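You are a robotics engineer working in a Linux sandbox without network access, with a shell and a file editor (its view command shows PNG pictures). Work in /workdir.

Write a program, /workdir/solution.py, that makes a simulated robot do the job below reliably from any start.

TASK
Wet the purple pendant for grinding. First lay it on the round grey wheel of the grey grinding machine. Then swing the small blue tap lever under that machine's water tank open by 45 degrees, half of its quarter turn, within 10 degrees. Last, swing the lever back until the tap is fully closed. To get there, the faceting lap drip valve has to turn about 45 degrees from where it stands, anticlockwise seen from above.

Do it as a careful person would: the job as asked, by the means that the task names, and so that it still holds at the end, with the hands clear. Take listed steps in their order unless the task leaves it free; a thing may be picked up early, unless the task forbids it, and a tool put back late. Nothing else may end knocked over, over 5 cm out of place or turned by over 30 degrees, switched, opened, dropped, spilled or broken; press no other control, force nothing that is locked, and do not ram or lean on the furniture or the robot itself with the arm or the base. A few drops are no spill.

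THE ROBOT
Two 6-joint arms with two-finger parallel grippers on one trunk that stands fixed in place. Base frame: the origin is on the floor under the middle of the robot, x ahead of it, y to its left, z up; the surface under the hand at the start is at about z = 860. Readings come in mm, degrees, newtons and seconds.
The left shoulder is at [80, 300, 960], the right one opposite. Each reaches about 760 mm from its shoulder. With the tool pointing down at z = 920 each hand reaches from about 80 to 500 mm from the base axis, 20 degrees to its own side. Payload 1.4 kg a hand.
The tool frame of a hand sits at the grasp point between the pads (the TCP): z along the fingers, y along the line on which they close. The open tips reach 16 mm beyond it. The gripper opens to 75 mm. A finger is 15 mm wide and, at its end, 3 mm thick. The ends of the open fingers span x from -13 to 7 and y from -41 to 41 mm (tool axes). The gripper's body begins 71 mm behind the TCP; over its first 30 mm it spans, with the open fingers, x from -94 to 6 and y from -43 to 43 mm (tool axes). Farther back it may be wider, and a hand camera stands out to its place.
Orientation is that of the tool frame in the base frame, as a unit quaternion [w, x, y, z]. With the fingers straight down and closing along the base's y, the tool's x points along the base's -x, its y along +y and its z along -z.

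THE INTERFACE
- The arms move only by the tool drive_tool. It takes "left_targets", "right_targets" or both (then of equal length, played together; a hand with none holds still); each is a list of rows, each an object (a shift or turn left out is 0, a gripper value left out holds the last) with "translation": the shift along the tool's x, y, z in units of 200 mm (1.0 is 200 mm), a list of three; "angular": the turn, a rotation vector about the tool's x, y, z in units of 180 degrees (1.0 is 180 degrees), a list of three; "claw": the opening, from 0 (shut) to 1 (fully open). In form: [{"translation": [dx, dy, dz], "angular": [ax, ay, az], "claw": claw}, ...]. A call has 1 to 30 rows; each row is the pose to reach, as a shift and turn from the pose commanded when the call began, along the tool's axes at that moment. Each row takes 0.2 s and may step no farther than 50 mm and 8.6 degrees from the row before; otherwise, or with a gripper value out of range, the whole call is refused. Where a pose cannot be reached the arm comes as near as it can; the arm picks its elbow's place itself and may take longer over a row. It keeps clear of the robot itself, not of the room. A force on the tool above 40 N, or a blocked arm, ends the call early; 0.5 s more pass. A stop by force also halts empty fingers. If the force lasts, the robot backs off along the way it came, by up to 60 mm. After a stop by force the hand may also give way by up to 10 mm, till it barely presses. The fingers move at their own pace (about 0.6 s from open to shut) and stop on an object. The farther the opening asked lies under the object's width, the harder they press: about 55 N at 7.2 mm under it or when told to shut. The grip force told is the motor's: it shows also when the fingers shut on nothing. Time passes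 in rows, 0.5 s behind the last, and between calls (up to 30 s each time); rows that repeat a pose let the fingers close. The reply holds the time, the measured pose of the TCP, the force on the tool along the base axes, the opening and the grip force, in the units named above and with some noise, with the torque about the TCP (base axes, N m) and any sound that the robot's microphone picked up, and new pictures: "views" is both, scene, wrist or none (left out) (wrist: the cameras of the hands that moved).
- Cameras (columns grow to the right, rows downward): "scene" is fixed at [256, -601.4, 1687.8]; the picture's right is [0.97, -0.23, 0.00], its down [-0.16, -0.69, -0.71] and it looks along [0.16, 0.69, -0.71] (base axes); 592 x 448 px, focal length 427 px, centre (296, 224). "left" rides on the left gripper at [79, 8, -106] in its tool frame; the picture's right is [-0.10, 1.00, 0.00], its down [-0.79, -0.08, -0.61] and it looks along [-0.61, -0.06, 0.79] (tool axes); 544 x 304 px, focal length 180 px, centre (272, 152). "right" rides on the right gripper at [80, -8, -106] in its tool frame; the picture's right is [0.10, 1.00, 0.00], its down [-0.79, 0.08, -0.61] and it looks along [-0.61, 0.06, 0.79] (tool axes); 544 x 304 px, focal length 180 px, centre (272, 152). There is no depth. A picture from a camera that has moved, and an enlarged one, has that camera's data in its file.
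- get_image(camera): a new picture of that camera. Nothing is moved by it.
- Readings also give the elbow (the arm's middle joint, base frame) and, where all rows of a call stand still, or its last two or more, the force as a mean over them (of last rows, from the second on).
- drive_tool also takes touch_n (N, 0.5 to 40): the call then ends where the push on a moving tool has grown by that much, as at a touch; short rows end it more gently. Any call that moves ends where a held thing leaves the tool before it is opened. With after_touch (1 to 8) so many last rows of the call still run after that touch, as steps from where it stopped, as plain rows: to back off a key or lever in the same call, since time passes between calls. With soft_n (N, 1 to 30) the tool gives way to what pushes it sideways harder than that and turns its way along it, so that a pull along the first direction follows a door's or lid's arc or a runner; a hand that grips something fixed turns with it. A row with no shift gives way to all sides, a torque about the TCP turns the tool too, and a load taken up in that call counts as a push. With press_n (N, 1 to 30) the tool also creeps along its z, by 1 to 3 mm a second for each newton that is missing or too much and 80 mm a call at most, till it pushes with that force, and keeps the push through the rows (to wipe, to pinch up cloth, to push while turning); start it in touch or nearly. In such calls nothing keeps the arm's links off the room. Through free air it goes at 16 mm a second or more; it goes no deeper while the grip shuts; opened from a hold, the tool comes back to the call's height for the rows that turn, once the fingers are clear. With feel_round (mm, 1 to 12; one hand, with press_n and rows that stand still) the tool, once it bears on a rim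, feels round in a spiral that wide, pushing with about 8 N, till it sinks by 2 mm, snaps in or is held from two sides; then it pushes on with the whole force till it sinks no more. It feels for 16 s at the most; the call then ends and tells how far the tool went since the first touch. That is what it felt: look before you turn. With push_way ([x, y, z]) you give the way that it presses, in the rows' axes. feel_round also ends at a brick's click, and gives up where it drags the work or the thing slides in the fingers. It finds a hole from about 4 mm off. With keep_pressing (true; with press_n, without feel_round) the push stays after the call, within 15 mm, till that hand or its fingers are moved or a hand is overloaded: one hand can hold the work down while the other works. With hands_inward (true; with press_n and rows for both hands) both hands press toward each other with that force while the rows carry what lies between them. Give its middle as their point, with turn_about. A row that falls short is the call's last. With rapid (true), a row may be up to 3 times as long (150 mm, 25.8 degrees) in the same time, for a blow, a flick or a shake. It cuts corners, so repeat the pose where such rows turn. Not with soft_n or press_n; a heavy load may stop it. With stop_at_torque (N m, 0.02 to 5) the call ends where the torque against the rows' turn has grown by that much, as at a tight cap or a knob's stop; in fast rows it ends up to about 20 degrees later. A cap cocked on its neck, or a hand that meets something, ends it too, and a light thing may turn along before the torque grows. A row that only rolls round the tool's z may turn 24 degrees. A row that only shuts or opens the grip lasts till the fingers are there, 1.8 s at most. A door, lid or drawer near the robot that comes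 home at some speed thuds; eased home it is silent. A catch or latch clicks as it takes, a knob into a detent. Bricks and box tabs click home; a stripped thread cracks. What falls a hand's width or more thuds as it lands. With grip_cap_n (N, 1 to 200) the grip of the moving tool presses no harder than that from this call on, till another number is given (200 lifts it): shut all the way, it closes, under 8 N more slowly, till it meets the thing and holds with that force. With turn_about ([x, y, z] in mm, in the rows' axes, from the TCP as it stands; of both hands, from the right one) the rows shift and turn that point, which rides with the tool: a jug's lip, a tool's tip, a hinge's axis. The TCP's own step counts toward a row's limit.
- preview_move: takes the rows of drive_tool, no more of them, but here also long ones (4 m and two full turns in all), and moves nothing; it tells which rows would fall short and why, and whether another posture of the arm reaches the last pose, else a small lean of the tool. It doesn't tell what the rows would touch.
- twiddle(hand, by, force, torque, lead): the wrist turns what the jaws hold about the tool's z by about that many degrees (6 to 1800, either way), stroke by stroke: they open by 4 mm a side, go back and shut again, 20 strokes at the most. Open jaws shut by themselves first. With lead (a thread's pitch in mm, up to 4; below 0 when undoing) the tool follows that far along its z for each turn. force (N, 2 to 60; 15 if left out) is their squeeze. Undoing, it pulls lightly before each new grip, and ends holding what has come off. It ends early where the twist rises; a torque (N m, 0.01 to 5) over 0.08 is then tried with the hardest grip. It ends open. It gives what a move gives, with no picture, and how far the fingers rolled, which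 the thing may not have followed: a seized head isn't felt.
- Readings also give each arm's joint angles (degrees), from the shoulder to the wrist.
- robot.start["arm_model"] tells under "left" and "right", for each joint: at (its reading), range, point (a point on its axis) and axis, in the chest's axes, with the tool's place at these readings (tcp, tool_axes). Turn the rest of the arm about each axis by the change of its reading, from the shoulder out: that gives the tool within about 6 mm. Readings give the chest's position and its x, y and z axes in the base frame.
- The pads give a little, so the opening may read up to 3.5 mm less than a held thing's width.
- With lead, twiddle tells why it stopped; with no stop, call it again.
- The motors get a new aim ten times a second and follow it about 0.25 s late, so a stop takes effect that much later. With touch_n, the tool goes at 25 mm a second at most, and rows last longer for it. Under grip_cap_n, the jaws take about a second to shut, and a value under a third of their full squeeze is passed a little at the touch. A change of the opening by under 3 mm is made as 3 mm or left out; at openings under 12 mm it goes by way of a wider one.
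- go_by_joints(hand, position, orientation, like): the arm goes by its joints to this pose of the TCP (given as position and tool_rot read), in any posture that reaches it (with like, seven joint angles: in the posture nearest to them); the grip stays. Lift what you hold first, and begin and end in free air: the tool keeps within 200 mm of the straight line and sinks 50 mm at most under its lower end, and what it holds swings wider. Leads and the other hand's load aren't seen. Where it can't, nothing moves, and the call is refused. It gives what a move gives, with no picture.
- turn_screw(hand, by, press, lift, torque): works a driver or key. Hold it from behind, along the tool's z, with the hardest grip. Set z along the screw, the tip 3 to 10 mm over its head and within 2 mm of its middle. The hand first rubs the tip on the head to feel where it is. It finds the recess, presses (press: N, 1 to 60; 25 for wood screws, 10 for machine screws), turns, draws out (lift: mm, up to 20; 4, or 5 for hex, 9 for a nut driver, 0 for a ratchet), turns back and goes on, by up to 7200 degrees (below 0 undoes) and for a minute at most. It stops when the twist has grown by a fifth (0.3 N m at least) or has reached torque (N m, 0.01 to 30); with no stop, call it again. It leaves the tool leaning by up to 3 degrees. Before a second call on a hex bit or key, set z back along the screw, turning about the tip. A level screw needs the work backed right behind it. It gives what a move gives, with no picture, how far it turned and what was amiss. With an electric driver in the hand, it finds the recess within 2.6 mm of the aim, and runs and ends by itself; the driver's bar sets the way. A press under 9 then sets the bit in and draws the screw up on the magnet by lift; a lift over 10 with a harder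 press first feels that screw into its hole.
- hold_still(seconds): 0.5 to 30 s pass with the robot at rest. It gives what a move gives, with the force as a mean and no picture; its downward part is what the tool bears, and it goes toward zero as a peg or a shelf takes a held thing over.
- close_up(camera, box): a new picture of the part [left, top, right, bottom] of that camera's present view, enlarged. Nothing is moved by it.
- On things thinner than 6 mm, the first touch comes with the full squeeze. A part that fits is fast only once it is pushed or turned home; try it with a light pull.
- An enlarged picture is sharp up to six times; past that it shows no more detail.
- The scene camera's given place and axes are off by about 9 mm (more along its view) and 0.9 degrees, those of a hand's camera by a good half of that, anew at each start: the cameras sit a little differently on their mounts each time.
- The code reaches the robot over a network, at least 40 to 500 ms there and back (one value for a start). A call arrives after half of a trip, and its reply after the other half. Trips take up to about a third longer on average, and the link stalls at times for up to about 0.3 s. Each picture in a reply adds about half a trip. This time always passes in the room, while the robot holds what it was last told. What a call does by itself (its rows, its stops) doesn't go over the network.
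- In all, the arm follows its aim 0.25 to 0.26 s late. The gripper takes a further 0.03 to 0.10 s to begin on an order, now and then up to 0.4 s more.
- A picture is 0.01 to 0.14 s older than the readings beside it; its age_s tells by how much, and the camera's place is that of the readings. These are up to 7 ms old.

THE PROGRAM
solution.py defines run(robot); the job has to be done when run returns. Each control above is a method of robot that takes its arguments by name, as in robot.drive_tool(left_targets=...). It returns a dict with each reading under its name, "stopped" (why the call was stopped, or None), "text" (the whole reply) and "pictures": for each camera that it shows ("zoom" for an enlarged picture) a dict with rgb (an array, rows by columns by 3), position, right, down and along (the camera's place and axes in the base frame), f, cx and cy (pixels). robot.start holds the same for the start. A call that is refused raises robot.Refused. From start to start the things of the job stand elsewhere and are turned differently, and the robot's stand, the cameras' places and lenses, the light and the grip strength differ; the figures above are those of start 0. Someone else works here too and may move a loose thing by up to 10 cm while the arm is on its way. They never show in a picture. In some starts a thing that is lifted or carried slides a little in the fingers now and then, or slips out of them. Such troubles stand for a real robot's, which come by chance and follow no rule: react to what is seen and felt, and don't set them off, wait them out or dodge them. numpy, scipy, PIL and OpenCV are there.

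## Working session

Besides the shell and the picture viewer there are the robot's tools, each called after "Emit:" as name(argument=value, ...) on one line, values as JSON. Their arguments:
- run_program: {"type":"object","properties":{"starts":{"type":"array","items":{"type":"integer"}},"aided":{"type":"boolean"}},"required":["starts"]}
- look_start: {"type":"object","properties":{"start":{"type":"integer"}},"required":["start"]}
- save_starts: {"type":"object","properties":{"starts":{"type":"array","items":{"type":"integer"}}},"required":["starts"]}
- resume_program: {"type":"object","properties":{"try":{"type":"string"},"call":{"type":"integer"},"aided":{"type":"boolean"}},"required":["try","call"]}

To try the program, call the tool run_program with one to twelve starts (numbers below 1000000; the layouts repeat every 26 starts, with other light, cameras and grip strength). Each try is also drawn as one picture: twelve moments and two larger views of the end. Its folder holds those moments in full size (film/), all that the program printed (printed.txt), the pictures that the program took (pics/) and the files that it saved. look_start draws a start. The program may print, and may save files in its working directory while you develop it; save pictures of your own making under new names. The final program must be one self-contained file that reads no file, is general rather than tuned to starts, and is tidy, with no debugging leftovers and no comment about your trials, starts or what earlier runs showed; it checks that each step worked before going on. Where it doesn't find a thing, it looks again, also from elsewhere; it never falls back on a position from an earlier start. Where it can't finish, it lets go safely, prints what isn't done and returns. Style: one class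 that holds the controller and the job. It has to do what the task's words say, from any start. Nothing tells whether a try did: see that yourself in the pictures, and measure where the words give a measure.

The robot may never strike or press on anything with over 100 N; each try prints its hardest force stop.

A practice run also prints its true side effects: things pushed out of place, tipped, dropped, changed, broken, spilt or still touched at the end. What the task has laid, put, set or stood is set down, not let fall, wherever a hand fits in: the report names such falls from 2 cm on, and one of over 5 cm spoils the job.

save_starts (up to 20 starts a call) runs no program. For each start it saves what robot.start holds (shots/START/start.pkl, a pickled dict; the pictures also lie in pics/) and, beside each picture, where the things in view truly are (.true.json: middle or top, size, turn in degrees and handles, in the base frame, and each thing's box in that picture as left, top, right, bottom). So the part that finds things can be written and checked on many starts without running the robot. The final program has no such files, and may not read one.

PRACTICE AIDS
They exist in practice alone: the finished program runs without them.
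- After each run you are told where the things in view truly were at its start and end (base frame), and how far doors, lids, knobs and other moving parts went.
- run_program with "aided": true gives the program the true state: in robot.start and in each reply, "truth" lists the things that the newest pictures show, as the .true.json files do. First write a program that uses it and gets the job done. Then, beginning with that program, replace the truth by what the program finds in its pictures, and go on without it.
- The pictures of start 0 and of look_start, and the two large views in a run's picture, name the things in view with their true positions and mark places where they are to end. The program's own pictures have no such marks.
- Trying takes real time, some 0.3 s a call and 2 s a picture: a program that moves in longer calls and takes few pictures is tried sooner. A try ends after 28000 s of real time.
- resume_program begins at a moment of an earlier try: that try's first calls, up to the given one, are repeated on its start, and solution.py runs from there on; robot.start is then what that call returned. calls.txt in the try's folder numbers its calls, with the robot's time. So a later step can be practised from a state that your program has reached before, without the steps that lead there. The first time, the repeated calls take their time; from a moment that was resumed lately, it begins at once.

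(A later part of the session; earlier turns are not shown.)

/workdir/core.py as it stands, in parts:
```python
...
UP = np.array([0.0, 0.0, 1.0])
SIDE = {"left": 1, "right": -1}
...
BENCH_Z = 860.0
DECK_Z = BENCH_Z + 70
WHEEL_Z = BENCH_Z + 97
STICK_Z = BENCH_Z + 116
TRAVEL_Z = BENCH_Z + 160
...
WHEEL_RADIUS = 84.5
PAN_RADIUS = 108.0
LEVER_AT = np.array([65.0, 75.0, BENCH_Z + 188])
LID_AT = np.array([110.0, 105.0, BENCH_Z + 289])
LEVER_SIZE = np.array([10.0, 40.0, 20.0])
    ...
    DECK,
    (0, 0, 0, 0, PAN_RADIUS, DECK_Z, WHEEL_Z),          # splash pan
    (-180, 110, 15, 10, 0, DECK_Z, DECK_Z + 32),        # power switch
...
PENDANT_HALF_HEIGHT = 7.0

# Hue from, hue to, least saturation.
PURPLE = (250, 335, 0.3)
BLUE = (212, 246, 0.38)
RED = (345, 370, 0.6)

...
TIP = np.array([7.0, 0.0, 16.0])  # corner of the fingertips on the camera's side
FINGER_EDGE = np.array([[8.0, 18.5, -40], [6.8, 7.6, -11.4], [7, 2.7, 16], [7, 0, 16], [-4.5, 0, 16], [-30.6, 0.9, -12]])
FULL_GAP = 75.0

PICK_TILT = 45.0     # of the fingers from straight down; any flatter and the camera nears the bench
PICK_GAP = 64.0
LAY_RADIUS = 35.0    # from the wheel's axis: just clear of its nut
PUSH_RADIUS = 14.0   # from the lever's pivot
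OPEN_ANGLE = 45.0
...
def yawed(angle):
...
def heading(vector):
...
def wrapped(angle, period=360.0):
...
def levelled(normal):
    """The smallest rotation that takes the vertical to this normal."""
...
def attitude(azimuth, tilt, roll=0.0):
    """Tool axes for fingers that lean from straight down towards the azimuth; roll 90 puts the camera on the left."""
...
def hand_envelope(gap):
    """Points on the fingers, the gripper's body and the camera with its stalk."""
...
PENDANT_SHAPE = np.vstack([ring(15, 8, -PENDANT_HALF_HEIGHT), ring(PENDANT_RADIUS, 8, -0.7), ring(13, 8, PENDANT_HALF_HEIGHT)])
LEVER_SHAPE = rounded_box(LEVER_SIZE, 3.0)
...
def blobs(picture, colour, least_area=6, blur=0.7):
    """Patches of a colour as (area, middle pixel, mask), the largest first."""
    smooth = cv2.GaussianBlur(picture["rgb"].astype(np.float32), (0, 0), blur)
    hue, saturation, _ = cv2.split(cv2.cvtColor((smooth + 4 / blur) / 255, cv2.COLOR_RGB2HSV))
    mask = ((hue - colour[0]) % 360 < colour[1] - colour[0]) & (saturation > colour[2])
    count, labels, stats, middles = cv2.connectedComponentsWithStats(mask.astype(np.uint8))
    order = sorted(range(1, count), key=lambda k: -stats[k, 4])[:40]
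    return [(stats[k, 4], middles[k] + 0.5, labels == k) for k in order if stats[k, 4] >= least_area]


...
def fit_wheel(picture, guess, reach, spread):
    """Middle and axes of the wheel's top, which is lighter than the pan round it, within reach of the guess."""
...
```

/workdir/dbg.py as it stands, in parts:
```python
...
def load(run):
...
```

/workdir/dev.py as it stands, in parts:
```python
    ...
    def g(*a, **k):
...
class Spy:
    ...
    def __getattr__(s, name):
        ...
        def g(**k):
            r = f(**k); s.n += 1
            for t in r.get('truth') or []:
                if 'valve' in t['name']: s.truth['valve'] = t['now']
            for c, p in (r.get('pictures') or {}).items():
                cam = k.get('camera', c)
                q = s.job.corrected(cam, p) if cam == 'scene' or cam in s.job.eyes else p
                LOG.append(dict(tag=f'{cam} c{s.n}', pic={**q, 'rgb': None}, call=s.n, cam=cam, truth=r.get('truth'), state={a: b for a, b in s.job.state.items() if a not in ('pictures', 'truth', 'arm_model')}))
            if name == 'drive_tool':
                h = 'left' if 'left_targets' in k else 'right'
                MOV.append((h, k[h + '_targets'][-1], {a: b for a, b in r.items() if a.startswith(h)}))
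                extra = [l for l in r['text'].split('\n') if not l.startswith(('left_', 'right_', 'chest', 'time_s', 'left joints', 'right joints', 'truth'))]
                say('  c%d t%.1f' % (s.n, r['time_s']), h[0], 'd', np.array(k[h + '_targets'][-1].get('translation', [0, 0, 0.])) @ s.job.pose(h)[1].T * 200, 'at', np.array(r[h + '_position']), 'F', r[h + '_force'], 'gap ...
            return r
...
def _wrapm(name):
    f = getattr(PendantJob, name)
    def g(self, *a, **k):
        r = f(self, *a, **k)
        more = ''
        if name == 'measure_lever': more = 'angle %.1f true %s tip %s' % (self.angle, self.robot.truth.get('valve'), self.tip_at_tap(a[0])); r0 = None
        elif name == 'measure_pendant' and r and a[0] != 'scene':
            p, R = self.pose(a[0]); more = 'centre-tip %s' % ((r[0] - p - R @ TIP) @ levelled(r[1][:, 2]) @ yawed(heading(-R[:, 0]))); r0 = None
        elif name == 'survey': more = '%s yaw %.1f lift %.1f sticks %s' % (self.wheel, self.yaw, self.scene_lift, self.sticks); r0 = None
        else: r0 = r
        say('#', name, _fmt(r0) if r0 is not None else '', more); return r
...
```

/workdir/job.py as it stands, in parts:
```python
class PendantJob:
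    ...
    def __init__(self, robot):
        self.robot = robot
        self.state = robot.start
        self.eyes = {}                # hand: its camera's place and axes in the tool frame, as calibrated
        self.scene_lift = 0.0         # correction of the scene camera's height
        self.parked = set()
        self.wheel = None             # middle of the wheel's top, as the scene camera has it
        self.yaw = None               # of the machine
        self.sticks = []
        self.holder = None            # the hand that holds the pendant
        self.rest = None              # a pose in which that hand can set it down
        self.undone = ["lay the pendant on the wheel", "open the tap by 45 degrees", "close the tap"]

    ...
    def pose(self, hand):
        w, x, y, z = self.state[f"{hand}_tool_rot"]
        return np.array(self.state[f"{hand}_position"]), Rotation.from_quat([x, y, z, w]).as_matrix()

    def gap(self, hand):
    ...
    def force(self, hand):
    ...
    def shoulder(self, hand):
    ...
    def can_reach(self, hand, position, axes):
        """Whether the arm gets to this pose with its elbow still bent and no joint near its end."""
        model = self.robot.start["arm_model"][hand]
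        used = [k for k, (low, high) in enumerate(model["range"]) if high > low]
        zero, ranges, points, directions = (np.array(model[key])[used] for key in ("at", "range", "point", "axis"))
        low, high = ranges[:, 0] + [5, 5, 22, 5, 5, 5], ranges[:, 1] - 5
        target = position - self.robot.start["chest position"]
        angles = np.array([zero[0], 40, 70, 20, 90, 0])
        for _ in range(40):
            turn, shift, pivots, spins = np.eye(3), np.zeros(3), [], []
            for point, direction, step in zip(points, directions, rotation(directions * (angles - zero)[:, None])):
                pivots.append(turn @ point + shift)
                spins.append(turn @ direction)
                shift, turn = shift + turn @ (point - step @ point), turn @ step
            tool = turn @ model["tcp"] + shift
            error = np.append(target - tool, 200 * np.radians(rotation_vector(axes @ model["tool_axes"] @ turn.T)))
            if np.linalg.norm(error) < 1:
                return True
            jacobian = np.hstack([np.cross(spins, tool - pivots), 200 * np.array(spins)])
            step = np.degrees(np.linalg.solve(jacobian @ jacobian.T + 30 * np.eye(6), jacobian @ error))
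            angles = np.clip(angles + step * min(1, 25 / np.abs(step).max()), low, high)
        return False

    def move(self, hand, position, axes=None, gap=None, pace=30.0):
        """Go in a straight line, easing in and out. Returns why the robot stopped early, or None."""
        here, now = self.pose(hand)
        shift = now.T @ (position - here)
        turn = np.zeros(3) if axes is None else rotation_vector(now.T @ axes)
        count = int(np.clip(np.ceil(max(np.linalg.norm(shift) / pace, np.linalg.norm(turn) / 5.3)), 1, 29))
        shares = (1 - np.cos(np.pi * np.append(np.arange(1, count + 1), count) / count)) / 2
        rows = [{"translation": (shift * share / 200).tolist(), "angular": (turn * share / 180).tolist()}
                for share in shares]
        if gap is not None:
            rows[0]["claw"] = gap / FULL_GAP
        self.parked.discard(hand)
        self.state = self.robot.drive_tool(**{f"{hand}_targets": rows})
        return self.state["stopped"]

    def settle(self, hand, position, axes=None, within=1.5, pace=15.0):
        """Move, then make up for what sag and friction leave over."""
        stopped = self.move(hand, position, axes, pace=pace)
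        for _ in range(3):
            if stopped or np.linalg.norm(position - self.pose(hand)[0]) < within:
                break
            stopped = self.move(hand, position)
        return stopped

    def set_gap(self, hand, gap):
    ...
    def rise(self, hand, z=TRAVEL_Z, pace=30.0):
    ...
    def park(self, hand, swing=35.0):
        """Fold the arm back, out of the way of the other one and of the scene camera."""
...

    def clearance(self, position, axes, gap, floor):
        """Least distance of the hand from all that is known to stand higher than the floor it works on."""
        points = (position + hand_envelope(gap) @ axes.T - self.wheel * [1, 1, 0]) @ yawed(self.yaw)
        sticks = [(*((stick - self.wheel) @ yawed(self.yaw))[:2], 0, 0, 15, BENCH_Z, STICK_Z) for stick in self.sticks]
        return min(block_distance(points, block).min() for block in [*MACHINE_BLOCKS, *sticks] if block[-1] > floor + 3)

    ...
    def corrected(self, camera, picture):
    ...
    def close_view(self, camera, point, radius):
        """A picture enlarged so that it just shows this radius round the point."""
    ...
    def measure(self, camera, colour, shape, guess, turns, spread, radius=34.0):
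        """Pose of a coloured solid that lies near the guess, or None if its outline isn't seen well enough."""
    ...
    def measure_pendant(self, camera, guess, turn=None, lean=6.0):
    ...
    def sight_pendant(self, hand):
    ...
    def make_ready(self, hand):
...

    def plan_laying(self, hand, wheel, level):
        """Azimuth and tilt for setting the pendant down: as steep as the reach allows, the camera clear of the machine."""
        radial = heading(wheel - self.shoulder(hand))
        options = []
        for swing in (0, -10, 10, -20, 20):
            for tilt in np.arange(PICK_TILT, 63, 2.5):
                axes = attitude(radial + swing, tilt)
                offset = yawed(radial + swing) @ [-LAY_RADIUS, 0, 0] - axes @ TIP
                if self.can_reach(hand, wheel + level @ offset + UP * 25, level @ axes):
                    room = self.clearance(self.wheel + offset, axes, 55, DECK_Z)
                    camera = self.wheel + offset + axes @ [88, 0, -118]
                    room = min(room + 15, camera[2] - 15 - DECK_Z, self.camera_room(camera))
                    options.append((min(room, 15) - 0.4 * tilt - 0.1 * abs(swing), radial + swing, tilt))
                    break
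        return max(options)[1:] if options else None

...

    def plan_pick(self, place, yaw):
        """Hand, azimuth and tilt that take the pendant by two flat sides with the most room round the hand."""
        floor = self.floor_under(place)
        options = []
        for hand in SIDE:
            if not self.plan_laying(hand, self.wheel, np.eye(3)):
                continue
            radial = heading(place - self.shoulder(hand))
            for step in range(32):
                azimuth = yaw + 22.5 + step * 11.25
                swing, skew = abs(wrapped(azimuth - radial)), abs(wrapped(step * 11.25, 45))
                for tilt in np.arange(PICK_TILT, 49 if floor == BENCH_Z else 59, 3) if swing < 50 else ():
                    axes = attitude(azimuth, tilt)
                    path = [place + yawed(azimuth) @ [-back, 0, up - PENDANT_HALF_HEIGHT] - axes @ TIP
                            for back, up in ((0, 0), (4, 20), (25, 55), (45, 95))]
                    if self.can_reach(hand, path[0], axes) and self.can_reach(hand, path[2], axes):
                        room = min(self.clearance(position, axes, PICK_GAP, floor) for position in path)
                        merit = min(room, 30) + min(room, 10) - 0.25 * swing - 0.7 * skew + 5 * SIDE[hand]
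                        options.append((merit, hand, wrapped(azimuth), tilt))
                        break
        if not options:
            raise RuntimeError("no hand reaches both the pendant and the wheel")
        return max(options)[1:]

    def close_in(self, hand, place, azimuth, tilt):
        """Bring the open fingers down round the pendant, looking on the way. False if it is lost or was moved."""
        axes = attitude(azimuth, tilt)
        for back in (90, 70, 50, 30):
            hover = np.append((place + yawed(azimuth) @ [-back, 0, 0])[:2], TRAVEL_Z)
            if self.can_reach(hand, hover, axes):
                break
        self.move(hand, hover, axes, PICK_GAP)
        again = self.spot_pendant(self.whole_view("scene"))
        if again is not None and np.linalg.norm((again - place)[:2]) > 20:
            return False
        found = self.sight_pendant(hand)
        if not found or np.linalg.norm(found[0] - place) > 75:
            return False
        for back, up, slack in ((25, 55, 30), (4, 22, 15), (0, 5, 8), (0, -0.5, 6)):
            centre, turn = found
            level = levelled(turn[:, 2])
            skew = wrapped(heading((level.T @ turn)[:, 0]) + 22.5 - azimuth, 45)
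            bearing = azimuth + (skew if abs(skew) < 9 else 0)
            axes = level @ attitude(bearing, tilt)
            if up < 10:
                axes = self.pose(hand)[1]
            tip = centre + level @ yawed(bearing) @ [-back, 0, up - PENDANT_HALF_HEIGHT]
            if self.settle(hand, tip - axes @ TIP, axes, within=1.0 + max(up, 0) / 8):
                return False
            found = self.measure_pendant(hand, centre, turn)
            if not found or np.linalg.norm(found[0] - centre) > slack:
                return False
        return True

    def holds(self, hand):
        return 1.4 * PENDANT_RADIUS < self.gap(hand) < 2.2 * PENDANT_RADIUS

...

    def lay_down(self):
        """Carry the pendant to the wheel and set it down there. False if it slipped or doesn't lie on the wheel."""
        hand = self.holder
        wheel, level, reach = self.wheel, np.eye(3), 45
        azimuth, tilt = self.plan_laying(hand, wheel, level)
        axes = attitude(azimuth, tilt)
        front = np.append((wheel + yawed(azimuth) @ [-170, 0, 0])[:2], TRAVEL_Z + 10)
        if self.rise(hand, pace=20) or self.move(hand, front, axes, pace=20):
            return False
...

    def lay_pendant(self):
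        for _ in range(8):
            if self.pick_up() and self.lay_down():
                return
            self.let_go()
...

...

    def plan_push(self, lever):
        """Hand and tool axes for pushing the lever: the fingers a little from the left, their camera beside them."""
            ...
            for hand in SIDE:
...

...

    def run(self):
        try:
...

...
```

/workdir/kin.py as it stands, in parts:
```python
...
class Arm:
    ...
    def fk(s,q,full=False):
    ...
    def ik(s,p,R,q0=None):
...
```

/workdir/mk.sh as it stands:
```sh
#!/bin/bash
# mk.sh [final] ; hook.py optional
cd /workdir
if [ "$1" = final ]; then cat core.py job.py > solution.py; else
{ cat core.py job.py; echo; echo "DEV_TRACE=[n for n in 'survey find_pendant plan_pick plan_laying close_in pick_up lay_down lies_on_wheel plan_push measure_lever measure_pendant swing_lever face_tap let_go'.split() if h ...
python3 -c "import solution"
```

Emit:
run_program(starts=[20,6], aided=true)

```text
start 20: the program ran to its end; ended at 66 s after 46 calls; force stops 0; side effects: none; picture: runs/009_start20/film.png
truly, at the start (base frame, mm): dull pendant middle [383.0, 77.0, 867.0], turned -120.0 degrees; faceting lap wheel middle [660.0, 160.0, 947.0], turned to 0.0 degrees (shut 0.0, open 360.0); faceting lap drip valve middle [725.0, 235.0, 1045.0], turned to 0.0 degrees (shut 0.0, open 90.0); dull pendant middle [410.0, 372.0, 867.0], turned 90.0 degrees; bead drill power switch middle [488.0, -420.0, 926.0], turned to -28.0 degrees (shut -28.0, open 28.0); faceting lap power switch middle [478.0, 270.0, 946.0], turned to -28.0 degrees (shut -28.0, open 28.0); dull pendant middle [505.0, 372.0, 867.0], turned 90.0 degrees; dop stick middle [410.0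, -65.0, 918.0], turned 90.0 degrees; dull pendant middle [505.0, 432.0, 867.0], turned 90.0 degrees; dop stick middle [505.0, -65.0, 918.0], turned 90.0 degrees; machine bench second drawer middle [457.0, 100.0, 755.0], slid to 0.0 (shut 0.0, open 320.0); drill bits tin middle [742.0, -305.0, 887.0], turned -78.0 degrees; coolant bottle middle [644.0, 405.0, 921.0], turned -90.0 degrees; coolant cap middle [644.0, 405.0, 978.0], turned -90.0 degrees; fine grit tin middle [742.0, 385.0, 887.0], turned -112.0 degrees
truly, at the end (base frame, mm): dull pendant middle [383.0, 77.0, 867.0], turned -120.0 degrees; faceting lap wheel middle [660.0, 160.0, 947.0], turned to 0.0 degrees (shut 0.0, open 360.0); faceting lap drip valve middle [725.0, 235.0, 1045.0], turned to 0.0 degrees (shut 0.0, open 90.0); bead drill power switch middle [488.0, -420.0, 926.0], turned to -28.0 degrees (shut -28.0, open 28.0); dop stick middle [410.0, -65.0, 918.0], turned 90.0 degrees; faceting lap power switch middle [478.0, 270.0, 946.0], turned to -28.0 degrees (shut -28.0, open 28.0); coolant cap middle [644.0, 405.0, 978.0], turned -90.0 degrees; dop stick middle [505.0, -65.0, 918.0], turned 90.0 degrees; coolant bottle middle [644.0, 405.0, 921.0], turned -90.0 degrees; fine grit tin middle [742.0, 385.0, 887.0], turned -112.0 degrees; dull pendant middle [505.0, 372.0, 867.0], turned 90.0 degrees; drill bits tin middle [742.0, -305.0, 887.0], turned -78.0 degrees; dull pendant middle [505.0, 432.0, 867.0], turned 90.0 degrees; coarse grit tin middle [840.0, 385.0, 887.0], turned -112.0 degrees; dull pendant middle [410.0, 372.0, 867.0], turned 90.0 degrees; faceting lap cord middle [800.0, -18.0, 883.0]
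truly, parts that move: faceting lap wheel turns from 0 (shut) to 360 (open) degrees: 0 at the start, 0 to 0 on the way, 0 at the end; faceting lap drip valve turns from 0 (shut) to 90 (open) degrees: 0 at the start, 0 to 0 on the way, 0 at the end; bead drill power switch turns from -28 (shut) to 28 (open) degrees: -28 at the start, -28 to -28 on the way, -28 at the end; faceting lap power switch turns from -28 (shut) to 28 (open) degrees: -28 at the start, -28 to -28 on the way, -28 at the end; machine bench second drawer slides from 0 (shut) to 320 (open) mm: 0 at the start, 0 to 0 on the way, 0 at the end

start 6: the program ran to its end; ended at 64 s after 46 calls; force stops 0; side effects: none; picture: runs/009_start6/film.png
truly, at the start (base frame, mm): dull pendant middle [400.0, 122.0, 867.0], turned -109.0 degrees; faceting lap wheel middle [660.0, 110.0, 947.0], turned to 0.0 degrees (shut 0.0, open 360.0); faceting lap drip valve middle [725.0, 185.0, 1045.0], turned to 0.0 degrees (shut 0.0, open 90.0); dop stick middle [410.0, -115.0, 918.0], turned 90.0 degrees; faceting lap power switch middle [478.0, 220.0, 946.0], turned to -28.0 degrees (shut -28.0, open 28.0); bead drill power switch middle [488.0, -470.0, 926.0], turned to -28.0 degrees (shut -28.0, open 28.0); dop stick middle [505.0, -115.0, 918.0], turned 90.0 degrees; dull pendant middle [410.0, 527.0, 867.0], turned 90.0 degrees; dull pendant middle [505.0, 527.0, 867.0], turned 90.0 degrees; machine bench second drawer middle [457.0, 50.0, 755.0], slid to 0.0 (shut 0.0, open 320.0); coolant bottle middle [644.0, 355.0, 921.0], turned -90.0 degrees; drill bits tin middle [742.0, -355.0, 887.0], turned -78.0 degrees; dull pendant middle [505.0, 587.0, 867.0], turned 90.0 degrees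; coolant cap middle [644.0, 355.0, 978.0], turned -90.0 degrees; bead drill chuck middle [620.0, -550.0, 998.0], turned to 0.0 degrees (shut 0.0, open 360.0); bead drill ram middle [620.0, -550.0, 1055.0], slid to -0.0 (shut 0.0, open 35.0)
truly, at the end (base frame, mm): dull pendant middle [400.0, 122.0, 867.0], turned -109.0 degrees; faceting lap wheel middle [660.0, 110.0, 947.0], turned to 0.0 degrees (shut 0.0, open 360.0); faceting lap drip valve middle [725.0, 185.0, 1045.0], turned to 0.0 degrees (shut 0.0, open 90.0); dop stick middle [410.0, -115.0, 918.0], turned 90.0 degrees; coolant cap middle [644.0, 355.0, 978.0], turned -90.0 degrees; bead drill power switch middle [488.0, -470.0, 926.0], turned to -28.0 degrees (shut -28.0, open 28.0); dop stick middle [505.0, -115.0, 918.0], turned 90.0 degrees; faceting lap power switch middle [478.0, 220.0, 946.0], turned to -28.0 degrees (shut -28.0, open 28.0); coolant bottle middle [644.0, 355.0, 921.0], turned -90.0 degrees; fine grit tin middle [742.0, 335.0, 887.0], turned -112.0 degrees; coarse grit tin middle [840.0, 335.0, 887.0], turned -112.0 degrees; drill bits tin middle [742.0, -355.0, 887.0], turned -78.0 degrees; bead drill chuck middle [620.0, -550.0, 998.0], turned to 0.0 degrees (shut 0.0, open 360.0); bead drill ram middle [620.0, -550.0, 1055.0], slid to -0.0 (shut 0.0, open 35.0); machine bench second drawer middle [457.0, 50.0, 755.0], slid to 0.0 (shut 0.0, open 320.0); faceting lap cord middle [800.0, -68.0, 883.0]
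truly, parts that move: faceting lap wheel turns from 0 (shut) to 360 (open) degrees: 0 at the start, 0 to 0 on the way, 0 at the end; faceting lap drip valve turns from 0 (shut) to 90 (open) degrees: 0 at the start, 0 to 0 on the way, 0 at the end; faceting lap power switch turns from -28 (shut) to 28 (open) degrees: -28 at the start, -28 to -28 on the way, -28 at the end; bead drill power switch turns from -28 (shut) to 28 (open) degrees: -28 at the start, -28 to -28 on the way, -28 at the end; machine bench second drawer slides from 0 (shut) to 320 (open) mm: 0 at the start, 0 to 0 on the way, 0 at the end; bead drill chuck turns from 0 (shut) to 360 (open) degrees: 0 at the start, 0 to 0 on the way, 0 at the end; bead drill ram slides from 0 (shut) to 35 (open) mm: -0 at the start, -0 to -0 on the way, -0 at the end
```

```bash
cd /workdir && cat > an1.py <<'E'
import sys
from kin import *
np.set_printoptions(suppress=True, precision=2, linewidth=200)
def ana(run,lo=0,hi=999,show=True):
    am,st,M=pickle.load(open(run+'/mov.pkl','rb'))
    A=Arm(am['left'],st['chest position'])
    def ps(r): w,x,y,z=r['left_tool_rot']; return np.array(r['left_position']),Ro.from_quat([x,y,z,w]).as_matrix()
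    p,R=ps(st); q=A.at.copy(); qc=q.copy(); out=[]; pl=p.copy()
    for i,(h,row,r) in enumerate(M):
        if h!='left': continue
        d=R@np.array(row.get('translation',[0,0,0]))*200
        p=p+d; R=R@Ro.from_rotvec(np.array(row.get('angular',[0,0,0]))*np.pi).as_matrix()
        qc,_=A.ik(p,R,qc); q0=q; q,_=A.ik(*ps(r),q)
        a,B,P,Ax=A.fk(q,True); tau=np.cross(Ax,a-P)@r['left_force']/1000+Ax@r['left_wrist_torque']
        if show and lo<=i<hi: print(i,'d',d.round(1),'mv',(ps(r)[0]-pl).round(1),'qc-q',qc-q,'tau',tau)
        pl=ps(r)[0]
        out.append((qc-q,tau))
    return np.array(out)
if __name__=='__main__':
    for run in sys.argv[1:]:
        o=ana(run,3,99,run==sys.argv[1])[4:]
        for j in range(6): print(j,'K',np.polyfit(np.radians(o[:,0,j]),-o[:,1,j],1),'range',np.ptp(o[:,0,j]).round(2))
E
python3 an1.py runs/009_start20 runs/009_start6 | sed 's/  */ /g'
```

```text
3 d [134.3 -37. -65.8] mv [134.2 -36.5 -65.2] qc-q [ 0.06 0.35 -0.33 -0.68 0.15 -0.41] tau [-0.6 0.36 1.38 0.91 0.22 0.12]
4 d [0. 2. 0.] mv [ 0.7 0.9 -0.5] qc-q [-0.09 0.16 -0.26 -0.5 -0.07 -0.41] tau [-0.19 0.63 1.64 1.01 0.1 0.16]
5 d [0. 2. 0.] mv [0.5 1.2 0.5] qc-q [-0.2 0.02 -0.01 -0.56 -0.22 -0.5 ] tau [-0.18 0.1 0.7 0.48 0.12 0.13]
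6 d [0. 2. 0.] mv [0.1 1.4 0.1] qc-q [-0.33 -0.04 0.06 -0.55 -0.46 -0.57] tau [ 0.28 0.07 0.78 0.53 -0.01 0.13]
7 d [0. 2. 0.] mv [0.4 2.7 0.2] qc-q [-0.24 -0.08 0.12 -0.52 -0.42 -0.6 ] tau [ 0.35 -0.49 -0.3 -0.1 -0.07 0.04]
8 d [0. 2. 0.] mv [ 0.5 2.1 -0.2] qc-q [-0.19 -0.16 0.11 -0.36 -0.32 -0.62] tau [ 0.46 0.08 0.04 0.04 -0.1 0.03]
9 d [0. 2. 0.] mv [0.4 2.2 0. ] qc-q [-0.16 -0.23 0.21 -0.38 -0.28 -0.61] tau [ 0.47 -0.22 -0.57 -0.32 -0.15 0.01]
10 d [0. 2. 0.] mv [0.3 1.9 0.3] qc-q [-0.18 -0.29 0.31 -0.37 -0.34 -0.68] tau [ 0.56 -0.36 -0.88 -0.48 -0.17 -0.04]
11 d [-0. -2. -0.] mv [ 0. -0.8 0. ] qc-q [ 0.03 -0.27 0.39 -0.59 -0.04 -0.59] tau [ 0.4 -0.24 -0.76 -0.43 -0.16 -0.06]
12 d [-0. -2. -0.] mv [-0.2 -1.5 0.2] qc-q [ 0.13 -0.19 0.34 -0.63 0.15 -0.43] tau [ 0.07 -0.25 -0.79 -0.44 -0.05 -0.03]
13 d [-0. -2. -0.] mv [-0.2 -1.1 0.1] qc-q [ 0.26 -0.05 0.01 -0.28 0.31 -0.31] tau [-0.49 -0.5 -0.75 -0.38 0.1 -0.05]
14 d [-0. -2. -0.] mv [-0.5 -2.9 0. ] qc-q [ 0.18 0.04 -0.08 -0.29 0.36 -0.32] tau [ 0.12 -1.13 -1.25 -0.6 -0.06 -0.12]
15 d [ 0. -2. -0.] mv [-0.1 -2.3 0. ] qc-q [ 0.12 0.05 -0.12 -0.26 0.28 -0.23] tau [-0.53 -0.18 0.31 0.26 0.17 0.08]
16 d [ 0. -2. -0.] mv [-0.5 -1.8 0. ] qc-q [ 0.11 0.15 -0.19 -0.36 0.21 -0.19] tau [-0.9 0.37 0.57 0.34 0.27 0.05]
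17 d [ 0. -2. -0.] mv [-0.1 -1.5 0.1] qc-q [ 0.18 0.22 -0.33 -0.25 0.29 0.01] tau [-0.73 0.91 1.45 0.82 0.24 0.13]
18 d [-0. -0. 2.] mv [ 0.1 -0.7 2.3] qc-q [ 0.12 0.23 -0.41 -0.01 0.31 -0.04] tau [-0.39 0.57 1.26 0.71 0.15 0.14]
19 d [-0. -0. 2.] mv [0.2 0. 2.8] qc-q [ 0.12 0.3 -0.64 0.51 0.29 -0.02] tau [-0.5 0.38 1.22 0.74 0.19 0.1 ]
20 d [ 0. -0. 2.] mv [ 0. -0.1 1.6] qc-q [ 0.11 0.26 -0.56 0.34 0.3 -0.02] tau [-1.08 0.4 1.45 0.87 0.37 0.17]
21 d [ 0. -0. 2.] mv [ 0.1 -0.1 2.4] qc-q [ 0.1 0.23 -0.44 0.24 0.29 -0.03] tau [-0.31 0.67 1.82 1.09 0.15 0.19]
22 d [ 0. -0. 2.] mv [-0.1 0.5 2.9] qc-q [ 0.12 0.3 -0.44 0.32 0.2 -0.15] tau [-0.29 0.04 1.06 0.69 0.16 0.1 ]
23 d [ 0. -0. 2.] mv [0.1 0. 1.5] qc-q [ 0.13 0.28 -0.53 0.43 0.21 -0.15] tau [-0.15 0.48 1.17 0.69 0.09 0.08]
24 d [ 0. -0. 2.] mv [0. 0. 2.8] qc-q [ 0.12 0.32 -0.51 0.46 0.18 -0.03] tau [-0.42 0.88 1.64 0.97 0.18 0.15]
25 d [-0. 0. -2.] mv [ 0. 0.3 -0.1] qc-q [ 0.16 0.3 -0.06 0.03 0.22 -0.01] tau [-0.13 -0.62 -0.16 -0.01 0.08 -0.04]
26 d [-0. 0. -2.] mv [ 0. -0.3 -0.2] qc-q [ 0.12 0.27 0.4 -0.39 0.18 -0.03] tau [-0.2 -0.76 -0.93 -0.47 0.02 -0.08]
27 d [-0. 0. -2.] mv [ 0.1 0.1 -1.3] qc-q [ 0.14 0.24 0.59 -0.56 0.2 -0.02] tau [ 0.53 -0.4 -0.49 -0.22 -0.15 -0.07]
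28 d [-0. 0. -2.] mv [ 0.1 -0.4 -1.9] qc-q [ 0.14 0.22 0.65 -0.58 0.33 -0.11] tau [ 0.27 -0.79 -0.78 -0.36 -0.13 -0.1 ]
29 d [-0. 0. -2.] mv [-0.6 -0.1 -5.1] qc-q [ 0.1 0.27 0.19 -0.52 0.27 -0.04] tau [-0. -0.38 -0.87 -0.48 -0.06 -0.09]
30 d [ 0. 0. -2.] mv [ 0.8 0.2 -0.8] qc-q [ 0.1 0.19 0.25 -0.17 0.16 -0.03] tau [-0.69 -0.92 -1.04 -0.52 0.16 -0.12]
31 d [-0. 0. -2.] mv [-0.2 -0.1 -2. ] qc-q [ 0.08 0.15 0.5 -0.6 0.15 -0.06] tau [-0.75 -0.73 -0.91 -0.44 0.18 -0.14]
32 d [-2. -0. 0.] mv [-1.1 0.1 -3.3] qc-q [ 0.17 -0.09 0.3 -0.4 0.36 -0.02] tau [-0.16 -0.54 -1.68 -1.04 -0.04 -0.2 ]
33 d [-2. -0. -0.] mv [-0.2 -0.3 -3.4] qc-q [ 0.16 -0.6 0.46 -0.34 0.29 0. ] tau [ 0.29 -0.16 -1.06 -0.66 -0.19 -0.13]
34 d [-2. -0. -0.] mv [-1.7 0.5 -2.5] qc-q [ 0.26 -0.77 0.47 -0.6 0.44 0.07] tau [-0. -0.19 -1.24 -0.76 -0.08 -0.14]
35 d [-2. -0. -0.] mv [-0.6 -0.1 0.3] qc-q [ 0.27 -1.03 0.72 -0.4 0.39 0.02] tau [-0.32 -0.4 -1.43 -0.87 -0.01 -0.16]
36 d [-2. -0. -0.] mv [-1.9 0.2 -0.8] qc-q [ 0.32 -1.1 0.77 -0.58 0.5 0.09] tau [-0.12 -0.14 -1.15 -0.71 -0.07 -0.14]
37 d [-2. -0. -0.] mv [-2. 0.3 0.9] qc-q [ 0.37 -1.08 0.95 -0.78 0.54 0.11] tau [-0.27 0.1 -1. -0.64 -0.04 -0.1 ]
38 d [-2. -0. -0.] mv [-2.3 0.2 -0.6] qc-q [ 0.39 -1. 0.72 -0.62 0.56 0.12] tau [-0.05 0.1 -1.01 -0.65 -0.08 -0.12]
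39 d [2. 0. 0.] mv [ 0.1 -0.2 0.1] qc-q [ 0.3 -0.6 0.23 -0.54 0.48 0.09] tau [-0.4 -0.39 -0.93 -0.52 0.05 -0.11]
40 d [2. 0. 0.] mv [0.1 0.1 0.2] qc-q [ 0.26 -0.18 -0.26 -0.46 0.44 0.07] tau [-0.46 0.7 1.18 0.67 0.14 0.11]
41 d [2. 0. 0.] mv [ 0.5 -0.1 2.3] qc-q [ 0.18 0.27 -0.69 -0.08 0.31 0.01] tau [-0.73 0.94 2.78 1.65 0.32 0.29]
42 d [2. 0. 0.] mv [1.5 0.2 3.6] qc-q [ 0.2 0.54 -0.58 -0.05 0.37 0.11] tau [-0.67 0.15 1.12 0.74 0.25 0.14]
43 d [2. 0. 0.] mv [ 2.2 -0.4 -0.1] qc-q [ 0.18 0.5 -0.62 0.1 0.4 0.06] tau [ 0.15 0.62 1.58 0.95 -0.01 0.16]
44 d [2. 0. 0.] mv [ 1.5 0.5 -1. ] qc-q [ 0.15 0.57 -0.83 0.14 0.17 -0.11] tau [0.08 0.04 1.22 0.82 0.09 0.13]
45 d [ 2. -0. 0.] mv [ 1.8 -0.8 0.6] qc-q [ 0.09 0.61 -0.81 0.1 0.26 0.07] tau [-0.26 0.51 1.67 1.02 0.17 0.22]
0 K [59.55 0.06] range 0.72
1 K [-15.09 0.02] range 1.71
2 K [123.12 -0.13] range 1.79
3 K [-76.36 -0.44] range 1.29
4 K [-7.24 -0.03] range 1.03
5 K [ 1.88 -0.01] range 0.79
0 K [59.45 0.2 ] range 0.68
1 K [-2.89 -0.05] range 1.73
2 K [109.07 0.24] range 1.54
3 K [-55.92 -0.17] range 1.5
4 K [-5.48 -0.09] range 0.89
5 K [15.22 -0.02] range 0.71
```

```bash
cd /workdir && cat t8.py | head -40; python3 - <<'E'
exec(open('dbg.py').read())
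L=load('runs/008_start20')
p=L[40]['pic']; sm=cv2.GaussianBlur(p['rgb'].astype(np.float32),(0,0),1.3)
print([(y,sm[y,288].round().astype(int).tolist()) for y in range(125,260,8)])
p=L[29]['pic']; sm=cv2.GaussianBlur(p['rgb'].astype(np.float32),(0,0),1.3)
print([(y,sm[y,285].round().astype(int).tolist()) for y in range(115,230,6)])
print([(y,sm[y,210].round().astype(int).tolist()) for y in range(115,160,10)],sm[20,450],sm[40,400])
E
```

```text
import pickle,json,time
from core import *
from ov import pose
np.set_printoptions(suppress=True,precision=1,linewidth=150)
off={'left':[],'right':[]}
for s in range(26):
    d=pickle.load(open(f'shots/{s}/start.pkl','rb')); T=json.load(open(f'shots/{s}/pics/000_scene.true.json'))['things']
    W=np.array([t for t in T if t['name']=='faceting lap wheel'][0]['centre'])+[0,0,10]
    t=time.time(); m=spot_machine(d['pictures']['scene']); o=f'{s} '+(str(m[0]-W)+' %.0f'%m[1] if m else 'NONE')
    if m:
        c,R,q=fit_wheel(d['pictures']['scene'],m[0],20,(30,30,10,.7,.7,.7)); o+=f' fit {c-W} {q:.2f}'
    for h in off:
        p,R=pose(d,h); c=dict(d['pictures'][h]); c['rgb']=cv2.resize(c['rgb'],None,fx=3,fy=3,interpolation=cv2.INTER_CUBIC)
        for k in('f','cx','cy'): c[k]*=3
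        a,B,q=fit_fingers(c,p,R,75); o+=f' | {(a-p)@R} {q:.2f}'; off[h].append(np.r_[(a-p)@R,(a-p)@camera_axes(c),rotation_vector(R.T@B)])
    print(o,'%.1fs'%(time.time()-t))
for h in off: print(np.mean(off[h],0),np.std(off[h],0))
[(125, [142, 141, 138]), (133, [43, 69, 140]), (141, [45, 79, 169]), (149, [49, 82, 173]), (157, [48, 81, 171]), (165, [47, 78, 167]), (173, [66, 90, 171]), (181, [34, 41, 73]), (189, [13, 17, 36]), (197, [14, 19, 35]), (205, [15, 19, 33]), (213, [15, 19, 33]), (221, [17, 20, 34]), (229, [17, 19, 31]), (237, [19, 20, 31]), (245, [23, 24, 32]), (253, [23, 25, 32])]
[(115, [61, 77, 124]), (121, [40, 70, 153]), (127, [45, 78, 168]), (133, [46, 79, 170]), (139, [43, 76, 166]), (145, [44, 77, 167]), (151, [44, 76, 166]), (157, [50, 80, 168]), (163, [56, 82, 163]), (169, [51, 71, 140]), (175, [63, 67, 109]), (181, [64, 66, 99]), (187, [46, 42, 32]), (193, [45, 42, 30]), (199, [27, 27, 31]), (205, [16, 18, 30]), (211, [19, 21, 31]), (217, [22, 23, 32]), (223, [24, 27, 34]), (229, [27, 29, 35])]
[(115, [30, 49, 104]), (125, [32, 52, 108]), (135, [31, 51, 108]), (145, [34, 54, 114]), (155, [32, 49, 103])] [ 95.4 110.4 116.5] [ 94.8 106.9 111.3]
```

```bash
cd /workdir && python3 - <<'E'
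s=open('core.py').read()
s=s.replace("WHEEL_Z = BENCH_Z + 97","WHEEL_Z = BENCH_Z + 94").replace("BENCH_Z + 188]","BENCH_Z + 185]").replace("BENCH_Z + 289]","BENCH_Z + 286]")
s=s.replace("(0, 0, 0, 0, PAN_RADIUS, DECK_Z, WHEEL_Z), ","(0, 0, 0, 0, PAN_RADIUS, DECK_Z, WHEEL_Z + 2), ")
s=s.replace('''# Hue from, hue to, least saturation.
PURPLE = (250, 335, 0.3)
BLUE = (212, 246, 0.38)
RED = (345, 370, 0.6)''','''# Hue from, hue to, least saturation, least brightness as a share of that of the whole patch.
PURPLE = (250, 335, 0.3, 0.0)
BLUE = (212, 246, 0.33, 0.42)
RED = (345, 370, 0.55, 0.0)''')
s=s.replace("hue, saturation, _ = cv2","hue, saturation, value = cv2")
s=s.replace('''    return [(stats[k, 4], middles[k] + 0.5, labels == k) for k in order if stats[k, 4] >= least_area]''',
'''    return [(stats[k, 4], middles[k] + 0.5, (labels == k) & (value > colour[3] * np.median(value[labels == k])))
            for k in order if stats[k, 4] >= least_area]''')
s=s.replace('''FULL_GAP = 75.0
''','''END_FACE = np.array([1.25, 0.0, 16.0])  # middle of the shut fingers' end
FULL_GAP = 75.0
SIDE_STIFFNESS = 0.19  # N/mm, of the stretched arm against a push from the side
''')
s=s.replace("LAY_RADIUS = 35.0 ","LAY_RADIUS = 34.0 ")
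s=s.replace("PUSH_RADIUS = 14.0 ","PUSH_RADIUS = 13.5 ")
open('core.py','w').write(s)

s=open('job.py').read()
s=s.replace('''        self.scene_lift = 0.0 ''','''        self.twist = {hand: np.eye(3) for hand in SIDE}  # takes a hand's read axes to its true ones
        self.scene_lift = 0.0 ''')
s=s.replace('''        return np.array(self.state[f"{hand}_position"]), Rotation.from_quat([x, y, z, w]).as_matrix()
''','''        return np.array(self.state[f"{hand}_position"]), self.twist[hand] @ Rotation.from_quat([x, y, z, w]).as_matrix()

    def level_by(self, hand, centre, turn):
        """Correct the hand's axes by the seen pose of a thing that lies level. Returns that pose, corrected."""
        position, fix = self.pose(hand)[0], levelled(turn[:, 2]).T
        self.twist[hand] = fix @ self.twist[hand]
        return position + fix @ (centre - position), fix @ turn
''')
s=s.replace('''        target = position - self.robot.start["chest position"]
''','''        target, axes = position - self.robot.start["chest position"], self.twist[hand].T @ axes
''')
s=s.replace('''        shift = now.T @ (position - here)
''','''        shift = now.T @ self.twist[hand] @ (position - here)
''')
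s=s.replace('''        stopped = self.move(hand, position, axes, pace=pace)
        for _ in range(3):
            if stopped or np.linalg.norm(position - self.pose(hand)[0]) < within:
                break
            stopped = self.move(hand, position)
''','''        stopped = self.move(hand, position, axes, pace=pace)
        for _ in range(4):
            if stopped or np.linalg.norm(position - self.pose(hand)[0]) < within:
                break
            stopped = self.move(hand, position, axes)
''')
s=s.replace("def settle(self, hand, position, axes=None,","def settle(self, hand, position, axes,")

a=s.index("    def plan_laying"); b=s.index("    def plan_pick")
s=s[:a]+'''    def plan_laying(self, hand, wheel):
        """Azimuth and tilt for setting the pendant down: as steep as the reach allows, the camera clear of the machine."""
        radial = heading(wheel - self.shoulder(hand))
        options = []
        for swing in (0, -10, 10, -20, 20):
            for tilt in np.arange(PICK_TILT, 63, 2.5):
                axes = attitude(radial + swing, tilt)
                offset = yawed(radial + swing) @ [-LAY_RADIUS, 0, 0] - axes @ TIP
                if self.can_reach(hand, wheel + offset + UP * 25, axes):
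                    room = self.clearance(self.wheel + offset, axes, 55, BENCH_Z, behind=50)
                    options.append((min(room, 15) - 0.4 * tilt - 0.1 * abs(swing), radial + swing, tilt))
                    break
        return max(options)[1:] if options else None

'''+s[b:]
s=s.replace("self.plan_laying(hand, self.wheel, np.eye(3))","self.plan_laying(hand, self.wheel)")
s=s.replace('''    def clearance(self, position, axes, gap, floor):
        """Least distance of the hand from all that is known to stand higher than the floor it works on."""
        points = (position + hand_envelope(gap) @ axes.T - self.wheel * [1, 1, 0]) @ yawed(self.yaw)
''','''    def clearance(self, position, axes, gap, floor, behind=-20.0):
        """Least distance of the hand (from so far behind its TCP) from all that is known to rise above the floor."""
        points = hand_envelope(gap)
        points = (position + points[points[:, 2] < -behind] @ axes.T - self.wheel * [1, 1, 0]) @ yawed(self.yaw)
''').replace("if block[-1] > floor + 3)","if block[-1] > floor + 5)")

a=s.index("        for back, up, slack in ((25"); b=s.index("    def holds")
s=s[:a]+'''        for back, up, slack in ((25, 55, 30), (4, 22, 15), (0, 5, 8), (0, -0.5, 6)):
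            centre, turn = self.level_by(hand, *found)
            if up > 10:
                skew = wrapped(heading(turn[:, 0]) + 22.5 - azimuth, 45)
                axes = attitude(azimuth + (skew if abs(skew) < 9 else 0), tilt)
            tip = centre + yawed(azimuth) @ [-back, 0, up - PENDANT_HALF_HEIGHT]
            if self.settle(hand, tip - axes @ TIP, axes, within=1.5 + max(up, 0) / 6):
                return False
            found = self.measure_pendant(hand, centre, turn)
            if not found or np.linalg.norm(found[0] - centre) > slack:
                return False
        return True

'''+s[b:]

a=s.index("    def lay_down"); b=s.index("    def lay_pendant")
s=s[:a]+'''    def measure_wheel(self, hand, guess, reach, lean):
        centre, turn, share = fit_wheel(self.close_view(hand, guess, 75), guess, reach, (40, 40, 40, lean, lean, 0.1))
        return self.level_by(hand, centre, turn)[0] if share > 0.5 else None

    def lay_down(self):
        """Carry the pendant to the wheel and set it down there. False if it slipped or doesn't lie on the wheel."""
        hand = self.holder
        azimuth, tilt = self.plan_laying(hand, self.wheel)
        front = np.append((self.wheel + yawed(azimuth) @ [-170, 0, 0])[:2], TRAVEL_Z + 10)
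        if self.rise(hand, pace=20) or self.move(hand, front, attitude(azimuth, tilt), pace=20):
            return False
        wheel = self.measure_wheel(hand, self.wheel, 45, 5.0)
        if wheel is None:
            raise RuntimeError("the hand's camera doesn't show the wheel clearly")
        azimuth, tilt = self.plan_laying(hand, wheel) or (azimuth, tilt)
        axes = attitude(azimuth, tilt)
        held = (TIP + attitude(0, PICK_TILT).T @ UP * PENDANT_HALF_HEIGHT, attitude(-22.5, PICK_TILT).T)
        for up in (28, 8, -1):
            if not self.holds(hand):
                return False
            position, now = self.pose(hand)
            found = self.measure_pendant(hand, position + now @ held[0], now @ held[1], lean=20.0)
            if found:
                held = (now.T @ (found[0] - position), now.T @ found[1])
            lowest = (np.vstack([held[0] + PENDANT_SHAPE @ held[1].T, TIP]) - held[0]) @ axes[2]
            centre = wheel + yawed(azimuth) @ [-LAY_RADIUS, 0, up - lowest.min()]
            if self.settle(hand, centre - axes @ held[0], axes, within=1.5 + max(up, 0) / 6):
                return False
            closer = self.measure_wheel(hand, wheel, 12, 2.0) if up > 10 else None
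            wheel = wheel if closer is None else closer
        self.holder = None
        self.set_gap(hand, PICK_GAP)
        self.move(hand, self.pose(hand)[0] + UP * 45, pace=15)
        self.move(hand, front, pace=20)
        return self.lies_on_wheel(hand, wheel)

    def lies_on_wheel(self, hand, wheel):
        wheel, found = self.measure_wheel(hand, wheel, 30, 3.0), self.sight_pendant(hand)
        if wheel is None or not found:
            return False
        offset = found[0] - wheel
        return np.hypot(*offset[:2]) < WHEEL_RADIUS - 15 and abs(offset[2] - PENDANT_HALF_HEIGHT) < 5

'''+s[b:]

a=s.index("    def plan_push"); b=s.index("    def run(self)")
s=s[:a]+'''    def plan_push(self):
        """Hand and tool axes for pushing the lever: the fingers a little from the left, their camera beside them."""
        for tilt in range(70, 89, 3):
            for hand in SIDE:
                for swing in (-12, -16, -20):
                    axes = attitude(self.yaw + swing, tilt, 90)
                    if self.can_reach(hand, self.pivot + yawed(self.yaw) @ [25, -10, 10] - axes @ TIP, axes):
                        return hand, axes
        raise RuntimeError("no hand reaches the tap lever")

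    def measure_lever(self, hand, lean=0.7):
        """Update the lever's pivot and angle from the hand's camera. Returns its axes."""
        for radius in (32.0, 70.0):
            turns = [self.tap_axes @ yawed(self.angle + more) for more in (0, -15, 15)]
            found = self.measure(hand, BLUE, LEVER_SHAPE, self.pivot, turns, (40, 40, 40, lean, lean, 30), radius)
            if found:
                self.pivot = found[0]
                self.angle = wrapped(heading(self.tap_axes.T @ found[1][:, 0]), 180)
                return found[1]
        raise RuntimeError("the hand's camera doesn't show the tap lever")

    def tip_at_tap(self, hand, point=TIP):
        """Where a point of the hand is, in the frame of the closed lever."""
        position, axes = self.pose(hand)
        return self.tap_axes.T @ (position + axes @ point - self.pivot)

    def tip_to(self, hand, local, point=TIP, **options):
        """Take a point of the hand to a place given in the frame of the closed lever."""
        position = self.pivot + self.tap_axes @ local - self.push_axes @ point
        if self.settle(hand, position, self.push_axes, **options):
            raise RuntimeError("the hand met something at the tap")

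    def face_tap(self):
        """Bring the shut fingers in front of the lever and take its present angle as closed."""
        self.pivot = self.wheel + yawed(self.yaw) @ (LEVER_AT - UP * WHEEL_Z)
        self.tap_axes, self.angle = yawed(self.yaw), 0.0
        hand, self.push_axes = self.plan_push()
        self.make_ready(hand)
        self.move(hand, self.pivot + self.tap_axes @ [-210, 25, 30], self.push_axes, 0.0)
        for local in ([-105, 0, 15], [-45, -PUSH_RADIUS, 5], [-22, -PUSH_RADIUS, 0]):
            self.tip_to(hand, local, within=-local[0] / 7, pace=25)
            turn = self.measure_lever(hand, 4.0)
            self.pivot, self.tap_axes = self.level_by(hand, self.pivot, turn)
            self.angle = 0.0
        return hand

    def grip_on_lever(self, opening):
        """How the hand bears on the lever at its present angle: the hand's point, its place, the way to push.

        To open, the fingers' corner pushes the far end's face. To close, their flat end takes the near end's corner.
        """
        if opening:
            return TIP, yawed(self.angle) @ [-LEVER_SIZE[0] / 2 - 1, -PUSH_RADIUS, 0], self.angle - 15
        return END_FACE, yawed(self.angle) @ [-2, 17, 0] + [-4, 0, 0], 0.3 * self.angle - 5

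    def swing_lever(self, hand, goal):
        """Push the lever towards the goal in short steps that the camera checks, then draw back.

        The arm is stiff only along its length, so the fingers would skid off a slanting face. The command
        therefore leads them sideways, in step with the force.
        """
        opening = goal > self.angle
        for off in (12, 3):
            point, place, _ = self.grip_on_lever(opening)
            if off > 10:
                self.tip_to(hand, [-30, place[1], 0], point, within=3.0)
            self.tip_to(hand, place - [off, 0, 0], point, within=1.2 + off / 10)
            self.measure_lever(hand)
        radial = heading(self.tap_axes.T @ (self.pivot - self.shoulder(hand)))
        frame = self.tap_axes @ yawed(radial)
        lead, idle, stalls = np.zeros(3), self.force(hand) @ frame[:, 0], 0
        for _ in range(40):
            left = self.angle - goal if not opening else goal - self.angle
            if stalls > 1 or (goal > 0 and left < 3):
                break
            point, place, way = self.grip_on_lever(opening)
            miss = yawed(-radial) @ (place - self.tip_at_tap(hand, point))
            push = max(idle - self.force(hand) @ frame[:, 0], 0)
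            skid = (yawed(radial - self.angle * opening) @ miss)[1]
            slant = np.radians(np.clip(way - radial + 5 * skid, -10, 45))
            wanted = np.array([0, min(push * np.tan(slant) / SIDE_STIFFNESS, 45), 0]) + 0.7 * miss
            step = np.clip(wanted - lead, -8, 8)
            step[0] = np.clip(0.12 * left, 0.8 if goal > 0 else 1.5, 2.5)
            before, angle = self.pose(hand)[0], self.angle
            if self.move(hand, before + frame @ step):
                lead[:] = 0
                break
            lead += step - (self.pose(hand)[0] - before) @ frame
            self.measure_lever(hand)
            stalls = stalls + 1 if self.angle < 5 and not opening and self.angle > angle - 0.7 and push > 3 else 0
            if np.linalg.norm(self.force(hand)) > 35 or abs(skid) > 8:
                break
        self.move(hand, self.pose(hand)[0] - frame @ (lead * [0.6, 1, 1]))
        self.move(hand, self.pose(hand)[0] - frame[:, 0] * (12 + 0.4 * lead[0]), pace=8)
        self.tip_to(hand, np.append(-34, self.tip_at_tap(hand)[1:]), within=4.0)
        self.measure_lever(hand)

    def turn_lever(self, hand, goal, within):
        for _ in range(5):
            self.swing_lever(hand, goal)
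            if abs(self.angle - goal) < within:
                return
        raise RuntimeError(f"the tap lever stays at {self.angle:.0f} degrees")

    def work_tap(self):
        hand = self.face_tap()
        self.turn_lever(hand, OPEN_ANGLE, 5.5)
        self.undone.pop(0)
        self.state = self.robot.hold_still(seconds=2.0)
        self.turn_lever(hand, 0.0, 2.5)
        self.undone.pop(0)
        self.tip_to(hand, [-200, 25, 30], within=10, pace=30)
        self.park(hand, 0.0)

'''+s[b:]
open('job.py','w').write(s)
s=open('dev.py').read()
s=s.replace("def g(self, *a, **k):\n        r = f(self, *a, **k)","def g(self, *a, **k):\n        r = f(self, *a, **k)")
s=s.replace("@ s.job.pose(h)[1].T * 200","@ s.job.pose(h)[1].T @ s.job.twist[h] * 200")
open('dev.py','w').write(s)
E
sed -i "s/lies_on_wheel plan_push/lies_on_wheel measure_wheel plan_push/" mk.sh; ./mk.sh; python3 t8.py | cut -c1-60 | head -27
```

```text
0 [-14.  -17.8  -3. ] 3 fit [-19.2 -15.5  -3. ] 1.00 | [-2.3
1 [  7.8 -28.8  -3. ] 45 fit [  6.  -31.5  -0.6] 1.00 | [-4.
2 [-17.7  -7.8  -3. ] 357 fit [ -3.9 -13.8 -12.8] 0.98 | [-3
3 [17.9 -0.5 -3. ] 0 fit [ 4.7 -8.6 11.1] 1.00 | [ 3.5  1.1 
4 [-8.6 13.5 -3. ] 3 fit [-14.1  20.9   1. ] 1.00 | [-3.2  3
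5 [18.  -8.9 -3. ] 357 fit [15.4 -3.3  4.5] 0.98 | [-1.   0.
6 [-13.1 -11.5  -3. ] 357 fit [ -5.9 -10.6  -1.1] 0.98 | [-1
7 [-21.    4.1  -3. ] 357 fit [-32.2   6.5   2.9] 1.00 | [-5
8 [-10.9  12.8  -3. ] 357 fit [-5.8 15.  -0.2] 0.98 | [-8.9 
9 [36.5 -3.  -3. ] 0 fit [15.8  7.7 12.7] 1.00 | [ 2.3 -2.3 
10 [ -6.1 -14.2  -3. ] 357 fit [  2.4 -11.9  -4.5] 0.98 | [ 
11 [-25.  -16.6  -3. ] 357 fit [-15.    1.5 -15.7] 1.00 | [-
12 [ 16.5 -27.   -3. ] 48 fit [ 12.3 -30.2  -0.5] 1.00 | [-2
13 [-25.6 -13.4  -3. ] 39 fit [-15.  -10.3  -6. ] 0.97 | [-4
14 [  8.8 -14.2  -3. ] 0 fit [  3.6 -17.   -1.8] 1.00 | [ 5.
15 [ 6.3 -5.4 -3. ] 3 fit [-0.3 -2.3 -6.8] 1.00 | [-12.2   5
16 [-19.  -1.  -3.] 0 fit [-15.6   2.6 -11.8] 1.00 | [-5.9 -
17 [  6.9 -12.   -3. ] 0 fit [-1.7 -0.8  4.9] 1.00 | [-2.3  
18 [ 12.5 -11.4  -3. ] 6 fit [ 4.3 -6.5  1.2] 0.97 | [-3.8 -
19 [20.9 -4.8 -3. ] 0 fit [  8.8 -14.5   7.3] 1.00 | [1.7 3.
20 [ 9.9 -6.1 -3. ] 0 fit [ 4.1 -8.1 -3.3] 1.00 | [  6.3   2
21 [-16.3  14.7  -3. ] 3 fit [-20.8  12.5   1.6] 1.00 | [  1
22 [-10.9   9.2  -3. ] 0 fit [-5.7  6.6 -9.3] 1.00 | [-7.1 -
23 [-3.3 13.3 -3. ] 354 fit [ 5.3  6.4 -9.4] 0.99 | [ 2.2 -1
24 [  8.8 -12.4  -3. ] 357 fit [  9.5 -14.2   0.8] 0.98 | [-
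25 [ 7.7 21.5 -3. ] 45 fit [ 9.7 11.3  1.4] 1.00 | [-8.9  1.
[-2.5  0.4  0.4  0.6  1.7  1.8  0.2 -0.1 -0. ] [4.8 2.9 5.7 
```

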